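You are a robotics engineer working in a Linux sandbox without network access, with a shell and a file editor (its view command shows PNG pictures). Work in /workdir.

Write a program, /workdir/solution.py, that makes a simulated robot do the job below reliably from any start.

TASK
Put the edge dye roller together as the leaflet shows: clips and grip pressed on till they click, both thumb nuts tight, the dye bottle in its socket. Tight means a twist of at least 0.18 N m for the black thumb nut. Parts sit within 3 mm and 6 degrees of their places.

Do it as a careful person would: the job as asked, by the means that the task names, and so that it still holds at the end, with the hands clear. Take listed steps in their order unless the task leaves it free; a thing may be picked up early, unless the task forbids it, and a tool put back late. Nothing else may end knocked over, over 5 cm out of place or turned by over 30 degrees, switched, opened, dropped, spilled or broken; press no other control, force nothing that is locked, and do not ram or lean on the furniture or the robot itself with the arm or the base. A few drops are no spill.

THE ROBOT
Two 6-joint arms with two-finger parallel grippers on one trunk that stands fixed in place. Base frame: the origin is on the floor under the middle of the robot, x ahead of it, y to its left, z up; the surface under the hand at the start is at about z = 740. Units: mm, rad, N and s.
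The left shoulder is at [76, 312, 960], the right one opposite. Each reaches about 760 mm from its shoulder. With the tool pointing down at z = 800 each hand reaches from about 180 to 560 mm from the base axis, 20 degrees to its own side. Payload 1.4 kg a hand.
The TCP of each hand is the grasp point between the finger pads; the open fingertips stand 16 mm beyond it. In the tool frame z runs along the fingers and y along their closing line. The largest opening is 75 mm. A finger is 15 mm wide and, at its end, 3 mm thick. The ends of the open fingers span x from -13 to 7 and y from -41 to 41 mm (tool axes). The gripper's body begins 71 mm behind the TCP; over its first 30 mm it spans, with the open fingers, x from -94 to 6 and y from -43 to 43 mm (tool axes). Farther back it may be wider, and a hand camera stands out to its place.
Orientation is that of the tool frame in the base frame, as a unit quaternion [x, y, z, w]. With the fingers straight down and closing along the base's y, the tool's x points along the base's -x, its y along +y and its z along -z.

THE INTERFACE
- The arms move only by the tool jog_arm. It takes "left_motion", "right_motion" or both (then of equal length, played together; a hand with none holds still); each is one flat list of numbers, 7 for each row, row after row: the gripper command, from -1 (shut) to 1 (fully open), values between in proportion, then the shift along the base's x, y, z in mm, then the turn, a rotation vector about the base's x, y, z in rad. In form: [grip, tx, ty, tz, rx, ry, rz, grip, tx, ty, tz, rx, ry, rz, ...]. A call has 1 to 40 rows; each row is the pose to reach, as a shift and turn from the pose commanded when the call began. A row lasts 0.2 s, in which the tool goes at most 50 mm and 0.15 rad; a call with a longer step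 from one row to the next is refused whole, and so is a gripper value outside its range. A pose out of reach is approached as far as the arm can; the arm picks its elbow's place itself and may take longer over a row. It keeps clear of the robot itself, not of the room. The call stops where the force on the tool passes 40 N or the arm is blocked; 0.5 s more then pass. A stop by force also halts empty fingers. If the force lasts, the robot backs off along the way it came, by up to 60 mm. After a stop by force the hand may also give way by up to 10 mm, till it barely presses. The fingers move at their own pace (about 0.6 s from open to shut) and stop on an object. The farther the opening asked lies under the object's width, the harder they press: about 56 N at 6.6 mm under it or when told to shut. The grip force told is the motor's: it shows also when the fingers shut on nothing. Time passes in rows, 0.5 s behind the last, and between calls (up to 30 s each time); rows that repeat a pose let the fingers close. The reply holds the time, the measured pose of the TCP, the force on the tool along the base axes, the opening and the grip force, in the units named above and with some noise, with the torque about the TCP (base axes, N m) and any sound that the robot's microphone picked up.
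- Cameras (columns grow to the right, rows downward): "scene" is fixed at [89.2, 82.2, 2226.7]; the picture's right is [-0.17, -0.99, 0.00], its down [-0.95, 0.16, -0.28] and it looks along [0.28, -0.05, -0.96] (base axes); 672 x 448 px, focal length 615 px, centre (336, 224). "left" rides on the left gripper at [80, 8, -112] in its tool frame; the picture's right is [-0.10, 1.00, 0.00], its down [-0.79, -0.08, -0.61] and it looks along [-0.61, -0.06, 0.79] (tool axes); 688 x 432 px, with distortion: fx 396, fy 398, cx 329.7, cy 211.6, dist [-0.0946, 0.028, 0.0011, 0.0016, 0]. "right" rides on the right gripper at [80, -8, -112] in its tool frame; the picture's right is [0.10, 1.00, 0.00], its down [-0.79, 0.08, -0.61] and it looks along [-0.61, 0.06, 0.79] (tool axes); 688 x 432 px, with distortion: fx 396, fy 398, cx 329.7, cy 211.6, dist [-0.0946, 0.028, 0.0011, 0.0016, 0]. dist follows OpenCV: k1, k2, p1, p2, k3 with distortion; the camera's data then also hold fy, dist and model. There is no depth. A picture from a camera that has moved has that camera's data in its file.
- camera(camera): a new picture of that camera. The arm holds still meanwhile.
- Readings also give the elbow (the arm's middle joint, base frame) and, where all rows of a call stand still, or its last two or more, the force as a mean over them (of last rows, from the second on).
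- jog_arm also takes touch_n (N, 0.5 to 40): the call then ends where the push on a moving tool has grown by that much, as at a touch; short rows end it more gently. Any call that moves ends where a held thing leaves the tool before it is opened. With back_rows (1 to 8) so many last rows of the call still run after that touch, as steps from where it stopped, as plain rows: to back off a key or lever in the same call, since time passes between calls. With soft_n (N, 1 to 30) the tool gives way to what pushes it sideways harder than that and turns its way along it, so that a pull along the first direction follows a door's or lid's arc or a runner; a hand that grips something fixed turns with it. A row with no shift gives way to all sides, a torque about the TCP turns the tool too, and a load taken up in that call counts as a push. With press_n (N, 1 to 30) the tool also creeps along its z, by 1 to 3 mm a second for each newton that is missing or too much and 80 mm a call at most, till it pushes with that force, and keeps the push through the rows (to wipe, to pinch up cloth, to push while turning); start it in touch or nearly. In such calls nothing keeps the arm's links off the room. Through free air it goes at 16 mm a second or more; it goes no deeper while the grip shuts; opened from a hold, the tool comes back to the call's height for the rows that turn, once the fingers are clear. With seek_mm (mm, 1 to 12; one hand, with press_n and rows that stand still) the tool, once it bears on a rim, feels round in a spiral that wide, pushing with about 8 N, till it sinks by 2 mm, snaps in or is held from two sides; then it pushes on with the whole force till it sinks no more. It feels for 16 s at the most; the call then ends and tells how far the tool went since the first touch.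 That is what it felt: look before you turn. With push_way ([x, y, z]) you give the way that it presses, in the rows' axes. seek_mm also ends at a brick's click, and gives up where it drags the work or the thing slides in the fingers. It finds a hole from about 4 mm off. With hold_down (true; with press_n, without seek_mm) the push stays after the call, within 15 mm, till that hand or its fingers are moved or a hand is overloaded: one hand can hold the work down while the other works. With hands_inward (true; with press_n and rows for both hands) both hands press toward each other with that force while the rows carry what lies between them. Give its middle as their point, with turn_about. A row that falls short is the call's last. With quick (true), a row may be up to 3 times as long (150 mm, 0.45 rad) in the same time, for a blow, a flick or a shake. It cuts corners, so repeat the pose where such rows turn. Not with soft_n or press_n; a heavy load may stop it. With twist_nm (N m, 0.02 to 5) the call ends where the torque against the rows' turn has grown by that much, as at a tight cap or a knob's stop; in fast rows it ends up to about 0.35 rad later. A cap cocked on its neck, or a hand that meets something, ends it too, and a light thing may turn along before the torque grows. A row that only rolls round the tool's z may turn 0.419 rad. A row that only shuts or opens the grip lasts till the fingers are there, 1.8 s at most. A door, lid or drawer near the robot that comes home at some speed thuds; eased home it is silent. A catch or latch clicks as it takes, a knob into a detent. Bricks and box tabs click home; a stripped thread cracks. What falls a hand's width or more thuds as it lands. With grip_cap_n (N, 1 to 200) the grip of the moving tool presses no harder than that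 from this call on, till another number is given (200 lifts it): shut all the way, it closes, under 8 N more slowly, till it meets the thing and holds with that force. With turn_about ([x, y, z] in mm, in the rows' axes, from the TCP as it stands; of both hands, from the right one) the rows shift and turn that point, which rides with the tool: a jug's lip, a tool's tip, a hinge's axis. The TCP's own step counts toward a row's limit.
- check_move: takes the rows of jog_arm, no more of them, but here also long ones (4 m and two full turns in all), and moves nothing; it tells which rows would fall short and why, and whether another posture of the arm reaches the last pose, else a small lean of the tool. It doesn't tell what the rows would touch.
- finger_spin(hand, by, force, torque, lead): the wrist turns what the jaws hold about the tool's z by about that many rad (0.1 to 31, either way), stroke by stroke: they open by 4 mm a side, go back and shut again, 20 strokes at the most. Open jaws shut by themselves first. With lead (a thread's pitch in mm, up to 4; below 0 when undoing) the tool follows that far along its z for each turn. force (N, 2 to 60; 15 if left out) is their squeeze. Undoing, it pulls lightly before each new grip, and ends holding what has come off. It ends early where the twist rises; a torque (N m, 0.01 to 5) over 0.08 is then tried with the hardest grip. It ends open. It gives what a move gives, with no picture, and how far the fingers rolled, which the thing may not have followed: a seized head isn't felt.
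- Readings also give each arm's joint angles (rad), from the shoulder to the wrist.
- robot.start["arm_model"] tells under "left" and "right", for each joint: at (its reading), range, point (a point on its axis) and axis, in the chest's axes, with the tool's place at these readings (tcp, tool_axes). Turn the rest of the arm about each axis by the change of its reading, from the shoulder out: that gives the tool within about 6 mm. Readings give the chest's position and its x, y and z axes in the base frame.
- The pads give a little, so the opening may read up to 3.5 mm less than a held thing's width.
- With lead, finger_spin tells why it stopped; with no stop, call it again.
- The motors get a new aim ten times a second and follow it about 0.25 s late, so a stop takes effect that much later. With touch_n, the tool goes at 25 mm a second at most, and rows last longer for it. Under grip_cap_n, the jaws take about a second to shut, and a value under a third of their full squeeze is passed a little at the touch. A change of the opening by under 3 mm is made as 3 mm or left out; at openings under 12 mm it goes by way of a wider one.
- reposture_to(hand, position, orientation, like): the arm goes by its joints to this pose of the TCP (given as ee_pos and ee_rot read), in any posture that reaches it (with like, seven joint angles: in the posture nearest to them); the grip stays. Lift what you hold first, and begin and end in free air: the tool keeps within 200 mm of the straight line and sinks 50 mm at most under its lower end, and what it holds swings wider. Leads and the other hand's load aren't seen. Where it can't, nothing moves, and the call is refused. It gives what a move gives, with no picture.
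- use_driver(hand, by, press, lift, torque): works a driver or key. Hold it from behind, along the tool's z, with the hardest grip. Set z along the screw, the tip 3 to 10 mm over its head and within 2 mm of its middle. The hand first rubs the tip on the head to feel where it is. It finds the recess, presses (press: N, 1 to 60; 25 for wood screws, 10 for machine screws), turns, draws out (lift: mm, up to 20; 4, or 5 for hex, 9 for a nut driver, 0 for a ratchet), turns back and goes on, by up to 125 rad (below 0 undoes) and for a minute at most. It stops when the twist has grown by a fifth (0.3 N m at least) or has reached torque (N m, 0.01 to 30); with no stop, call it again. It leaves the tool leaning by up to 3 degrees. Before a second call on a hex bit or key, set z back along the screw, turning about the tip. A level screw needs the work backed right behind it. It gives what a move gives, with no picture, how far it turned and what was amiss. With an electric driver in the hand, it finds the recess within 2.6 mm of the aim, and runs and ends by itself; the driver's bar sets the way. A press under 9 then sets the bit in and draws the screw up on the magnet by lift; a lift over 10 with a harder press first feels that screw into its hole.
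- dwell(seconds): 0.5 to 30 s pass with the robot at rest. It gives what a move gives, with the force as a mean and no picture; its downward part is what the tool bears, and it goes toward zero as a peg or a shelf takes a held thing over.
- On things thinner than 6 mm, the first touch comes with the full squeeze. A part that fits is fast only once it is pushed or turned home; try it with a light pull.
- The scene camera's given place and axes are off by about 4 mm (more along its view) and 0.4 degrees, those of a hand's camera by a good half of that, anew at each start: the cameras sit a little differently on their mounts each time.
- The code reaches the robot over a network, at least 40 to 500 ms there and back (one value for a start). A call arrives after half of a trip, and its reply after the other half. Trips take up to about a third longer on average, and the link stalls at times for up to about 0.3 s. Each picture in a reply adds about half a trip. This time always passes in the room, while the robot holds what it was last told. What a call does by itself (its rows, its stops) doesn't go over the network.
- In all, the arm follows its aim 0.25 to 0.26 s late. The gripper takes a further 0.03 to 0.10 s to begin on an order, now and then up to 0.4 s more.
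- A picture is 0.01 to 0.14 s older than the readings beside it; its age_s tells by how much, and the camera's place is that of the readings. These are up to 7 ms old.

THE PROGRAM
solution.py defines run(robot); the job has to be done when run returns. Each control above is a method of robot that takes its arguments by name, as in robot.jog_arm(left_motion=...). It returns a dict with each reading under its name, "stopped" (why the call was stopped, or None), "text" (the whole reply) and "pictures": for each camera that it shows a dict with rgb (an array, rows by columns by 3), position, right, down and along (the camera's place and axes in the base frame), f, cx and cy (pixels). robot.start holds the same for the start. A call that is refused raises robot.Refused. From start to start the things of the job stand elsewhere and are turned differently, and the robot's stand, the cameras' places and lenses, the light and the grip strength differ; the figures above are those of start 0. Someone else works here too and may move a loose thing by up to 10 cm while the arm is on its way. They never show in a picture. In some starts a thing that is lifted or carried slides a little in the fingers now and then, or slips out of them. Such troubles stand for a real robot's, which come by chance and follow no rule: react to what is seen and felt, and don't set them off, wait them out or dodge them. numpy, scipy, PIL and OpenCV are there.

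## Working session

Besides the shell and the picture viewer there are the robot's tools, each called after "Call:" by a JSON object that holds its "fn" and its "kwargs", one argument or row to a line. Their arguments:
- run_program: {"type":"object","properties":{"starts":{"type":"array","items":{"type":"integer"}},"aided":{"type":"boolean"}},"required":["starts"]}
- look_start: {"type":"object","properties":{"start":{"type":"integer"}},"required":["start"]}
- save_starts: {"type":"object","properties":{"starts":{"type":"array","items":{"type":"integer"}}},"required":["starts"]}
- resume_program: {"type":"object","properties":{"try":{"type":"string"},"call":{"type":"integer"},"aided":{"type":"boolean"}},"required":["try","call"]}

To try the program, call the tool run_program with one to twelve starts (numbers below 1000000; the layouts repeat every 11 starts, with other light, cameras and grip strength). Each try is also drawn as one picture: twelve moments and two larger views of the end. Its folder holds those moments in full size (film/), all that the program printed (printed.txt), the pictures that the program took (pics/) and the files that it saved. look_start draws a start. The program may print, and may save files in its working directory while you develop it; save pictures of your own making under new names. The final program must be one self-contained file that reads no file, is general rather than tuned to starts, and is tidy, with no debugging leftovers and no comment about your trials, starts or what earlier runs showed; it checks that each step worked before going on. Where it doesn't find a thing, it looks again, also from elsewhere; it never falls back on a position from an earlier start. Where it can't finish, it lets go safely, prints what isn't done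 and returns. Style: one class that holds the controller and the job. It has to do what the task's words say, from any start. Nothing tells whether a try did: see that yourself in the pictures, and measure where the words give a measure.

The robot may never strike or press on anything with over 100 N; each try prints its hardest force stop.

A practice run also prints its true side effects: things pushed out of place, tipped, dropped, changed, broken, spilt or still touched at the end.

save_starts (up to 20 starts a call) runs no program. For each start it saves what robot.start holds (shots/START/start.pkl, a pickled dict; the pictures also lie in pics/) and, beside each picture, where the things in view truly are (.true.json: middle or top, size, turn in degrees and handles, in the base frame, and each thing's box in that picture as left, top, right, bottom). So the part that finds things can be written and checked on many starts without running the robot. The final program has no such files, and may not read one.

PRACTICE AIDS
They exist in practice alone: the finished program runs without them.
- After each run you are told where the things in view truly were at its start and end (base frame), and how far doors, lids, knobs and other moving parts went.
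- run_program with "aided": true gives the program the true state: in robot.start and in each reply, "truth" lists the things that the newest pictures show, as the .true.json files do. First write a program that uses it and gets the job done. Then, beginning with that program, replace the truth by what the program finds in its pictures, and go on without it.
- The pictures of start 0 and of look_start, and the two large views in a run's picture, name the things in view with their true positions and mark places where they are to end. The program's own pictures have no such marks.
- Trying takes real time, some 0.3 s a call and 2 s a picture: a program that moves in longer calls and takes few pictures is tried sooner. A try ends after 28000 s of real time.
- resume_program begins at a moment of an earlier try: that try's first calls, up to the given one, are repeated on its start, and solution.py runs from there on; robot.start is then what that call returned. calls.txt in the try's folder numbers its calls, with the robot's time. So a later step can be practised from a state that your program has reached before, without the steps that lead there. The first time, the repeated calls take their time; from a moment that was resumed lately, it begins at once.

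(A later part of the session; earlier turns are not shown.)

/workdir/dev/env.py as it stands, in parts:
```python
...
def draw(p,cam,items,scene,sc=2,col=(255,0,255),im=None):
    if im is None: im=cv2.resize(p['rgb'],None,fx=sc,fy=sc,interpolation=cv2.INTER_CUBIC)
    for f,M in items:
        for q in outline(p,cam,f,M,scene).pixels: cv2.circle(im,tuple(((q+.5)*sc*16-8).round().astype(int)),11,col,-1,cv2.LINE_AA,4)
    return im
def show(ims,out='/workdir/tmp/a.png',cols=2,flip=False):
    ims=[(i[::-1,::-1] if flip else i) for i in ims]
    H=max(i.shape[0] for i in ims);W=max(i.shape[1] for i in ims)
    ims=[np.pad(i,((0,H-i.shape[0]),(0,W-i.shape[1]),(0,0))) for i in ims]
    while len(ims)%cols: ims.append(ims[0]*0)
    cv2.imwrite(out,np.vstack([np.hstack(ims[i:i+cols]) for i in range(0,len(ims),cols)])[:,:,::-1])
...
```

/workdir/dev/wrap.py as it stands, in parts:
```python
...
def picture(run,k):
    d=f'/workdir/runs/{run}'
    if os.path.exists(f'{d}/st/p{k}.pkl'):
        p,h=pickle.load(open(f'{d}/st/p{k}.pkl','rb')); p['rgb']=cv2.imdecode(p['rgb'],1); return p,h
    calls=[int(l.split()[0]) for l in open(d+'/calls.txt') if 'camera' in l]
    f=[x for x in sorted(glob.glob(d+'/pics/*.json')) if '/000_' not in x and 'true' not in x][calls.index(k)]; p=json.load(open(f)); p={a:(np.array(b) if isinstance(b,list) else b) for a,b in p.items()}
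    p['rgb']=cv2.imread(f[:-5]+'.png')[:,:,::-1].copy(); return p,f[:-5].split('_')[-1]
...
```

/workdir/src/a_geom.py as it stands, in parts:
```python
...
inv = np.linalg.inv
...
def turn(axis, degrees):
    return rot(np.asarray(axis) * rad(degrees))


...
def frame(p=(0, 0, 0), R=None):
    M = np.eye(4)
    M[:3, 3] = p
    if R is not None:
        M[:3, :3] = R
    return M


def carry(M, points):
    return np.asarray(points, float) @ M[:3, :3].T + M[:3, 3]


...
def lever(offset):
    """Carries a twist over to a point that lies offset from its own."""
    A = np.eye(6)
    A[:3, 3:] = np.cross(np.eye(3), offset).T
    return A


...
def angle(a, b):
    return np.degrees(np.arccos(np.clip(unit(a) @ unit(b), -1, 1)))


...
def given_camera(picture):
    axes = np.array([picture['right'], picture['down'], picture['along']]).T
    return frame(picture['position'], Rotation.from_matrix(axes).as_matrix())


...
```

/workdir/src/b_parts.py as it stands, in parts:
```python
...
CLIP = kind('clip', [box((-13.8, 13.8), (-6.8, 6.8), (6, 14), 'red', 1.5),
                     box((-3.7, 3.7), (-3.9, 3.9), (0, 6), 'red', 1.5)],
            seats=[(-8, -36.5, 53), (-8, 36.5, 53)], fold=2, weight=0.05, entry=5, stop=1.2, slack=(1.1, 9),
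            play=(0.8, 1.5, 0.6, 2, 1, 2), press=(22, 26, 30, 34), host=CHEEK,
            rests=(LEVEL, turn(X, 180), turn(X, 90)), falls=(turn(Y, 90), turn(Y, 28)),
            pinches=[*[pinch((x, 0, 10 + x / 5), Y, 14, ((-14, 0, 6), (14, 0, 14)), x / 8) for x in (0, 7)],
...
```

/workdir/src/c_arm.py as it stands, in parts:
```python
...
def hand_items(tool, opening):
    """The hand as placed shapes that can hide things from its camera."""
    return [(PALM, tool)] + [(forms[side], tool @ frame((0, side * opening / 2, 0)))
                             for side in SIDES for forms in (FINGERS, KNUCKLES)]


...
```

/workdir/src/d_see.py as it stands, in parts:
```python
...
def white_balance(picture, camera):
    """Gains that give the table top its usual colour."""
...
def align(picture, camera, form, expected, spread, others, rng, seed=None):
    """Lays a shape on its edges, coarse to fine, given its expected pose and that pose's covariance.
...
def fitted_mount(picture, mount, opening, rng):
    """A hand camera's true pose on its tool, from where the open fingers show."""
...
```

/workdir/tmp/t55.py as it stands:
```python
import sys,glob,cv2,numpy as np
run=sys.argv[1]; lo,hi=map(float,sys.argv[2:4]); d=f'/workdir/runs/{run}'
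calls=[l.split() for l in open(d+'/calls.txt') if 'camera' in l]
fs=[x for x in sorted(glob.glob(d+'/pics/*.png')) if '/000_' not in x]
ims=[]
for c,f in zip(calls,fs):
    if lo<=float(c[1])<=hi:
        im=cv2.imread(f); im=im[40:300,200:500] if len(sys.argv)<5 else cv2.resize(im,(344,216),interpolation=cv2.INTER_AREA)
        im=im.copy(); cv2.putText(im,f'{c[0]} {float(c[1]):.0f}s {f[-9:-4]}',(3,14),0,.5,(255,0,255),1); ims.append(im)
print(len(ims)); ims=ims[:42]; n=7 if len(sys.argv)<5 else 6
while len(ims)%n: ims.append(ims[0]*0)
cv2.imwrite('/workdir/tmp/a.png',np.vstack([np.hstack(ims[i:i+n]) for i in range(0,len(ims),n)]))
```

View /workdir/tmp/a.png

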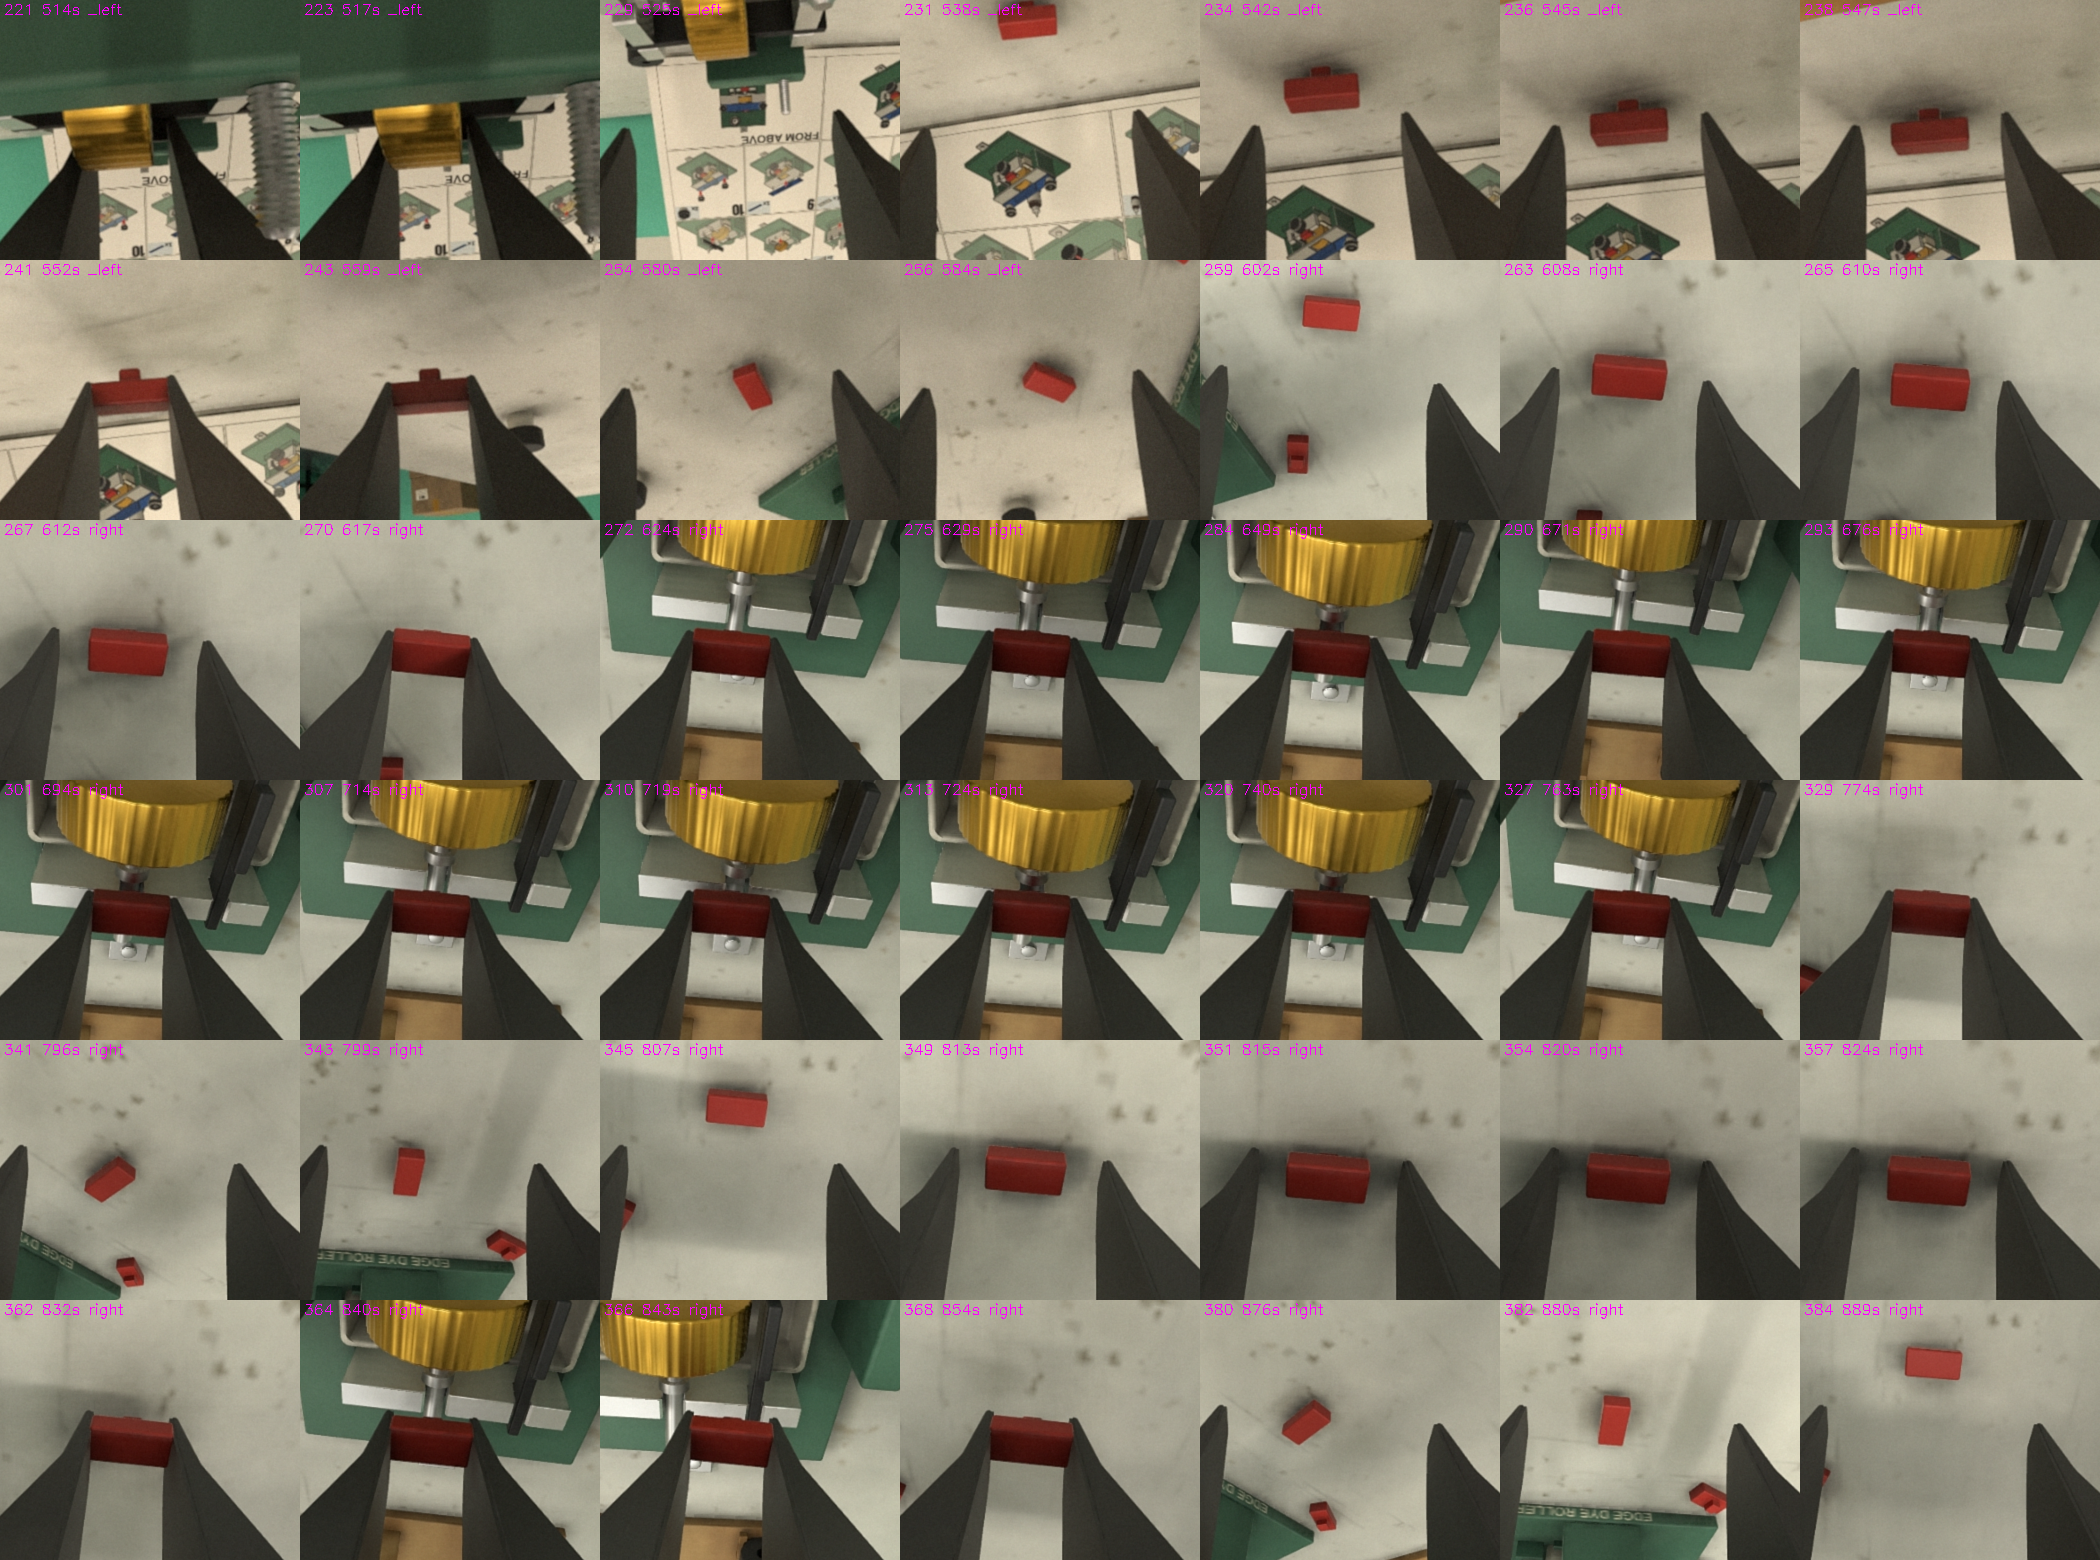

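```bash
cd /workdir; cat > tmp/t56.py <<'E'
import re,glob
for f in sorted(glob.glob('/workdir/runs/0{}_start*/log.txt'.format('1[89]'))+glob.glob('/workdir/runs/020_start*/log.txt')):
    L=open(f).read()
    for blk in re.findall(r'PICK clip[^\n]*seat [01].*?(?=\] == )',L,re.S):
        h=blk.split('\n')[0]; m=re.search(r'(left|right) seat (\d) cost \S+ w (\d+).*-> z \((.*?)\)',h)
        pr=re.findall(r'press clip \d \((.*?)\)\((.*?)\) (\d+)',blk); n=len(re.findall('lined up',blk))
        if len(pr)>2 or n>1 or 'MISHAP' in blk: print(f[14:26],m.group(1)[0],'seat',m.group(2),'w',m.group(3),'z',m.group(4),'rounds',n,[(p[2],p[0],p[1]) for p in (pr[:1]+pr[-1:])],len(pr),'MISHAP' in blk)
        else: print(f[14:26],m.group(1)[0],'seat',m.group(2),'w',m.group(3),'z',m.group(4),'ok',len(pr),pr[-1][0],pr[-1][1],file=open('/workdir/tmp/ok.txt','a'))
E
rm -f tmp/ok.txt; python3 tmp/t56.py | cut -c1-220; wc -l tmp/ok.txt; head -50 tmp/ok.txt
```

```text
018_start122 r seat 0 w 14 z -0.00 0.00 -1.00 rounds 2 [('22', '-2.0 -0.8 4.3', '0.5 -0.1 0.0'), ('26', '-0.2 -0.8 -0.1', '-0.1 0.3 -0.2')] 5 False
018_start122 r seat 1 w 14 z 0.70 0.00 -0.71 rounds 1 [('22', '-4.6 -0.8 2.5', '-0.5 0.4 -0.2'), ('30', '-5.1 -0.6 1.5', '-0.4 0.4 -0.7')] 3 False
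018_start130 l seat 0 w 14 z 0.71 -0.00 -0.71 rounds 3 [('22', '-0.1 -0.1 -1.5', '0.4 8.1 0.4'), ('30', '-0.1 2.2 0.1', '-0.7 -0.0 -0.1')] 9 True
018_start130 l seat 1 w 14 z 0.71 -0.00 -0.71 rounds 3 [] 0 True
019_start133 r seat 0 w 14 z -0.00 0.00 -1.00 rounds 2 [('22', '-1.6 -0.5 3.5', '0.3 -0.1 -0.1'), ('30', '-2.4 0.8 3.0', '0.6 0.0 0.3')] 6 True
019_start133 r seat 1 w 14 z 0.70 0.00 -0.71 rounds 1 [('22', '0.3 -1.3 1.1', '0.3 -0.4 -0.3'), ('30', '0.3 -0.5 -0.4', '1.2 -0.2 -0.3')] 3 False
019_start141 l seat 0 w 14 z 0.26 -0.00 -0.97 rounds 1 [('22', '0.7 -2.5 6.7', '-0.2 -1.2 0.2'), ('30', '-0.0 -0.5 0.4', '0.3 -1.0 0.2')] 3 False
020_start152 l seat 1 w 14 z 0.61 0.00 -0.79 rounds 1 [('22', '-1.9 1.1 3.2', '0.0 0.3 0.1'), ('30', '-1.7 0.8 0.4', '-0.7 0.0 0.2')] 3 False
55 tmp/ok.txt
018_start121 r seat 0 w 28 z -0.00 0.00 -1.00 ok 2 -0.5 -1.4 -1.3 1.2 -0.1 0.3
018_start121 r seat 1 w 14 z 0.38 0.00 -0.92 ok 2 -0.2 -1.0 1.2 -0.1 0.4 -0.2
018_start123 r seat 0 w 14 z 0.38 0.00 -0.92 ok 1 -1.6 -0.3 2.2 0.8 -7.1 -1.3
018_start123 l seat 1 w 14 z 0.38 0.00 -0.92 ok 1 1.5 1.7 -1.2 -0.3 0.0 0.2
018_start124 l seat 1 w 14 z 0.61 0.00 -0.80 ok 1 0.5 0.6 0.9 0.2 -0.1 0.5
018_start124 r seat 0 w 14 z 0.26 0.00 -0.97 ok 1 -0.2 -1.5 -0.0 -0.4 -0.4 0.1
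018_start125 l seat 1 w 14 z 0.71 0.00 -0.71 ok 1 -6.9 -0.2 2.1 -0.4 0.6 -0.1
018_start125 r seat 0 w 14 z 0.26 0.00 -0.97 ok 2 0.5 -0.4 -0.4 -0.6 -0.7 -0.4
018_start126 l seat 1 w 14 z 0.50 0.00 -0.87 ok 2 -4.6 1.5 2.6 0.5 0.4 -0.2
018_start126 r seat 0 w 14 z 0.26 0.00 -0.97 ok 2 -4.6 0.2 2.9 -0.3 0.4 -0.3
018_start127 l seat 1 w 28 z 0.00 -0.26 -0.97 ok 1 -0.7 -0.4 -2.1 -0.6 0.1 0.0
018_start127 r seat 0 w 14 z 0.50 0.00 -0.86 ok 1 -2.5 -0.1 0.7 0.7 0.0 0.1
018_start128 l seat 1 w 14 z 0.38 0.00 -0.92 ok 1 0.7 1.1 -0.1 0.1 -0.8 0.3
018_start128 l seat 0 w 14 z 0.71 0.00 -0.71 ok 2 1.3 0.2 -0.3 0.3 -0.4 0.0
018_start130 l seat 0 w 14 z 0.71 -0.00 -0.71 ok 2 -2.6 0.9 0.6 -0.1 -0.0 0.7
018_start130 l seat 1 w 14 z 0.13 0.00 -0.99 ok 2 1.6 -0.7 -0.2 -0.2 0.2 -0.0
018_start131 l seat 1 w 14 z 0.00 0.00 -1.00 ok 1 -0.8 -0.2 0.0 0.0 -0.2 -0.1
018_start131 l seat 0 w 14 z 0.00 0.00 -1.00 ok 1 -0.3 -0.3 -0.1 -0.6 -0.4 -0.3
019_start132 r seat 0 w 14 z 0.26 0.00 -0.97 ok 2 0.3 -0.9 -0.8 0.1 -0.9 -0.3
019_start132 r seat 1 w 14 z 0.38 0.00 -0.92 ok 2 -0.3 -1.2 0.2 -0.6 0.0 -0.8
019_start133 r seat 0 w 14 z -0.00 0.00 -1.00 ok 1 -0.4 -0.5 -0.3 -0.1 -0.6 -0.2
019_start134 l seat 1 w 14 z 0.38 0.00 -0.92 ok 1 -0.2 0.2 0.1 0.3 -0.2 -0.0
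019_start134 r seat 0 w 14 z 0.38 0.00 -0.92 ok 1 0.1 -0.2 0.2 0.3 -1.5 -0.5
019_start135 l seat 1 w 14 z 0.61 0.00 -0.80 ok 2 0.0 1.7 0.6 0.2 0.3 0.2
019_start135 r seat 0 w 14 z 0.26 0.00 -0.97 ok 2 -0.4 -0.5 0.3 -0.3 -0.5 -0.1
019_start136 l seat 1 w 14 z 0.71 0.00 -0.71 ok 1 0.5 -1.5 -0.1 0.0 0.2 0.2
019_start136 r seat 0 w 28 z -0.00 0.26 -0.97 ok 1 -0.2 -0.7 -0.9 -0.4 0.4 -0.4
019_start137 l seat 1 w 14 z 0.61 -0.00 -0.80 ok 2 -0.5 0.4 0.5 -0.2 -0.1 -0.0
019_start137 r seat 0 w 14 z 0.26 0.00 -0.97 ok 1 0.4 -0.2 0.3 0.6 -0.9 -0.2
019_start138 l seat 1 w 28 z 0.00 -0.26 -0.97 ok 1 -0.5 -0.7 -1.5 -0.3 -0.1 -0.1
019_start138 r seat 0 w 14 z 0.50 -0.00 -0.86 ok 1 -0.7 -1.1 0.3 0.3 -0.5 -0.2
019_start140 r seat 0 w 14 z 0.26 0.00 -0.97 ok 2 0.2 -1.2 -0.6 -0.2 -1.0 -0.1
019_start140 l seat 1 w 14 z 0.50 0.00 -0.87 ok 1 2.0 1.4 -1.6 0.3 0.1 0.3
019_start141 l seat 1 w 14 z 0.61 -0.00 -0.80 ok 2 -0.1 0.3 0.0 0.1 0.8 0.5
019_start142 l seat 1 w 14 z 0.00 0.00 -1.00 ok 2 -0.3 0.3 -0.3 0.5 -0.2 -0.1
019_start142 l seat 0 w 14 z 0.00 0.00 -1.00 ok 1 -0.8 -0.2 -0.1 -0.0 -0.2 -0.1
020_start143 r seat 0 w 28 z -0.00 -0.00 -1.00 ok 2 -0.4 -1.1 -1.1 0.3 -0.4 -0.3
020_start143 r seat 1 w 14 z 0.38 -0.00 -0.92 ok 1 -0.4 -0.7 -0.4 0.2 -0.3 -0.3
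020_start144 r seat 0 w 14 z -0.00 0.00 -1.00 ok 1 -0.7 -0.0 -0.7 0.0 -0.1 0.2
020_start144 r seat 1 w 14 z -0.00 0.00 -1.00 ok 1 0.1 -1.1 -0.5 -0.3 0.2 -0.3
020_start145 r seat 0 w 14 z 0.38 0.00 -0.92 ok 1 0.2 -1.1 -0.6 -0.2 -0.6 -0.4
020_start145 l seat 1 w 14 z 0.38 0.00 -0.92 ok 1 0.2 1.3 -0.3 0.4 -0.1 0.0
020_start147 l seat 1 w 14 z 0.71 0.00 -0.71 ok 2 -2.3 1.8 0.1 1.1 1.4 0.8
020_start147 r seat 0 w 28 z -0.00 0.26 -0.97 ok 1 0.3 0.5 -0.4 0.3 -0.0 0.4
020_start148 l seat 1 w 14 z 0.61 -0.00 -0.80 ok 2 -1.2 -0.5 0.6 0.5 0.4 -0.2
020_start148 r seat 0 w 14 z 0.26 0.00 -0.97 ok 1 -1.1 -0.4 0.4 0.2 -0.9 0.3
020_start149 l seat 1 w 28 z 0.00 -0.26 -0.97 ok 1 -0.3 -1.0 -1.0 -0.1 0.3 0.3
020_start149 r seat 0 w 14 z 0.61 -0.00 -0.79 ok 1 -1.0 -0.9 0.5 0.2 0.1 -0.6
020_start150 l seat 1 w 14 z 0.61 -0.00 -0.79 ok 2 0.3 1.4 -0.6 0.1 -0.6 0.2
020_start150 l seat 0 w 14 z 0.61 -0.00 -0.80 ok 2 -0.0 1.9 -0.1 0.2 -0.3 0.8
```

```bash
cd /workdir; cat > tmp/t57.py <<'E'
exec(open('/workdir/dev/wrap.py').read())
run='022_start165'; d=f'/workdir/runs/{run}'
def load(f):
    p=json.load(open(f)); p={a:(np.array(b) if isinstance(b,list) else b) for a,b in p.items()}; p['rgb']=cv2.imread(f[:-5]+'.png')[:,:,::-1].copy(); return p
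p0=load(d+'/pics/000_right.json'); g=white_balance(p0,given_camera(p0)); p0['levels']=p0['rgb']*g
given=frame((80,-8,-112),Rotation.from_matrix(np.array([(0.10,1,0),(-.79,.08,-.61),(-.61,.06,.79)]).T).as_matrix())
mount=fitted_mount(p0,given,75,rng); ims=[]
for k in (270,284,329,362,364,368):
    p,h=picture(run,k); p['levels']=p['rgb']*g; hands=hand_items(np.eye(4),27.3); R=given_camera(p)[:3,:3]@given[:3,:3].T
    res=[]
    for tilt in (-30,-15,0,15,30):
      for dz in (-3,0,3):
        pose=frame((0,0,13+dz),turn(Y,tilt)@turn(Z,90)@turn(X,180))@frame((0,0,-10))
        f=align(p,mount,CLIP.form,pose,lever(pose[:3,3]-(0,0,13))@np.diag(np.square([2,.3,2,.01,.12,.01]))@lever(pose[:3,3]-(0,0,13)).T,hands,rng)
        if f: res.append(f)
    res.sort(key=lambda f:-f.agreement); f=res[0]
    tips=carry(inv(f.pose),[(7,13.6,16),(-5.4,13.6,16)])
    print(k,'tool z',R[:,2].round(2),[(round(r.agreement,2),round(angle(r.pose[:3,2],-Z)),carry(r.pose,(0,0,10)).round(1)) for r in res[:4]],'clip axis in world',(R@f.pose[:3,2]).round(2),'tips z in clip',tips[:,2].round(1))
    ims.append(draw(p,mount,[(CLIP.form,f.pose)],hands+[(CLIP.form,f.pose)],4)[480:1000,1060:1700])
show(ims,cols=3)
E
timeout 100 python3 tmp/t57.py
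```

```text
270 tool z [ 0.04  0.04 -1.  ] [(np.float64(0.66), 5, array([-0.9,  0. , 15.6])), (np.float64(0.66), 6, array([-0.6,  0. , 15.2])), (np.float64(0.65), 6, array([-0.7,  0. , 15.4])), (np.float64(0.64), 6, array([-0.7,  0. , 15.3]))] clip axis in world [0.01 0.04 1.  ] tips z in clip [ 8.8 10. ]
284 tool z [ 0.04 -0.09 -1.  ] [(np.float64(0.6), 8, array([-0. , -0.1, 14.4])), (np.float64(0.59), 1, array([-0.9, -0. , 16. ])), (np.float64(0.59), 8, array([-0.4, -0.1, 15.1])), (np.float64(0.59), 1, array([-0.7, -0.1, 15.7]))] clip axis in world [-0.04 -0.05  1.  ] tips z in clip [7.3 9.1]
329 tool z [ 0.06  0.21 -0.98] [(np.float64(0.63), 6, array([-0.9, -0. , 15.3])), (np.float64(0.62), 49, array([ 1. ,  0. , 12.4])), (np.float64(0.62), 6, array([-0.6, -0. , 14.8])), (np.float64(0.62), 48, array([ 1.4, -0. , 11.7]))] clip axis in world [-0.07 -0.11  0.99] tips z in clip [8.4 9.7]
362 tool z [ 0.07  0.06 -1.  ] [(np.float64(0.61), 6, array([ 1.1, -0.1,  7.1])), (np.float64(0.61), 6, array([ 1. , -0.1,  7.2])), (np.float64(0.61), 6, array([ 1.1, -0.1,  7.1])), (np.float64(0.61), 6, array([ 0.7, -0.1,  7.6]))] clip axis in world [-0.06  0.05  1.  ] tips z in clip [0.4 1.7]
364 tool z [ 0.  -0.1 -1. ] [(np.float64(0.65), 2, array([ 0.9, -0.2,  7.8])), (np.float64(0.63), 1, array([ 0.9, -0.1,  7.8])), (np.float64(0.62), 2, array([ 0.8, -0. ,  8. ])), (np.float64(0.62), 1, array([ 0.9, -0.1,  7.7]))] clip axis in world [-0.01  0.12  0.99] tips z in clip [1.8 1.5]
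368 tool z [ 0.13  0.2  -0.97] [(np.float64(0.62), 13, array([ 1.6, -0.2,  6.8])), (np.float64(0.6), 7, array([ 1.2, -0.1,  7.1])), (np.float64(0.6), 6, array([ 1.1, -0.1,  7.1])), (np.float64(0.59), 6, array([ 1.1, -0.1,  7.1]))] clip axis in world [-0.1  -0.41  0.9 ] tips z in clip [ 2.2 -0.6]
```

View /workdir/tmp/a.png

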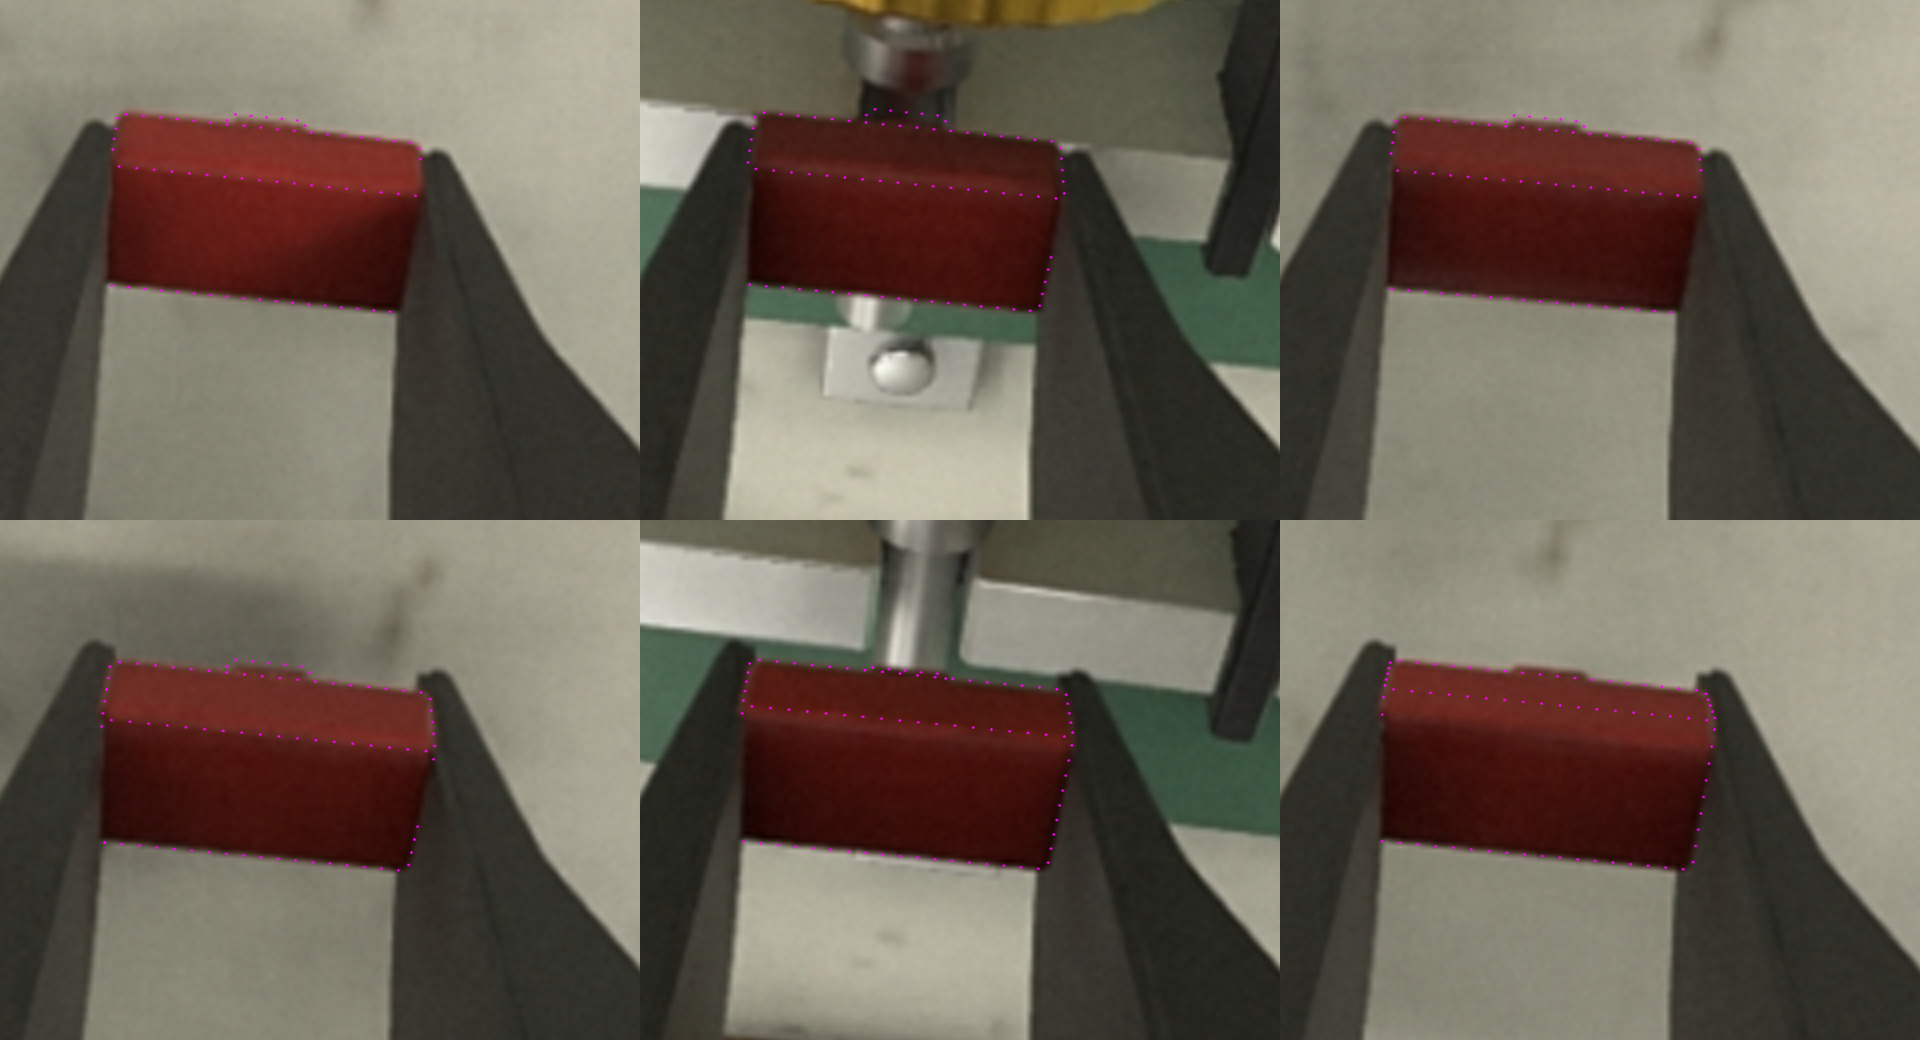

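```bash
cd /workdir; python3 tmp/t55.py 022_start165 885 1080; cp tmp/a.png tmp/b0.png; python3 tmp/t55.py 022_start155 480 760; cp tmp/a.png tmp/b1.png; awk '$1>=275 && $1<=330 {printf "%s:%s%s ",$1,$2,substr($4,1,1)}' runs/022_start165/calls.txt
```

```text
25
28
275:629.3c 276:631.6j 277:634.0j 278:635.9j 279:637.9j 280:640.8j 281:643.5j 282:645.6j 283:648.9j 284:649.1c 285:654.0j 286:658.7j 287:663.4j 288:668.1j 289:671.0j 290:671.3c 291:674.0j 292:675.9j 293:676.1c 294:678.4j 295:680.5j 296:682.6j 297:685.3j 298:688.2j 299:690.3j 300:693.6j 301:693.8c 302:698.7j 303:703.4j 304:708.1j 305:711.1j 306:714.0j 307:714.3c 308:717.0j 309:719.1j 310:719.3c 311:721.4j 312:723.3j 313:723.5c 314:727.5j 315:729.2j 316:731.9j 317:734.6j 318:736.7j 319:740.1j 320:740.3c 321:745.3j 322:750.0j 323:754.7j 324:757.5j 325:760.8j 326:763.0j 327:763.3c 328:774.0j 329:774.1c 330:776.9j 
```

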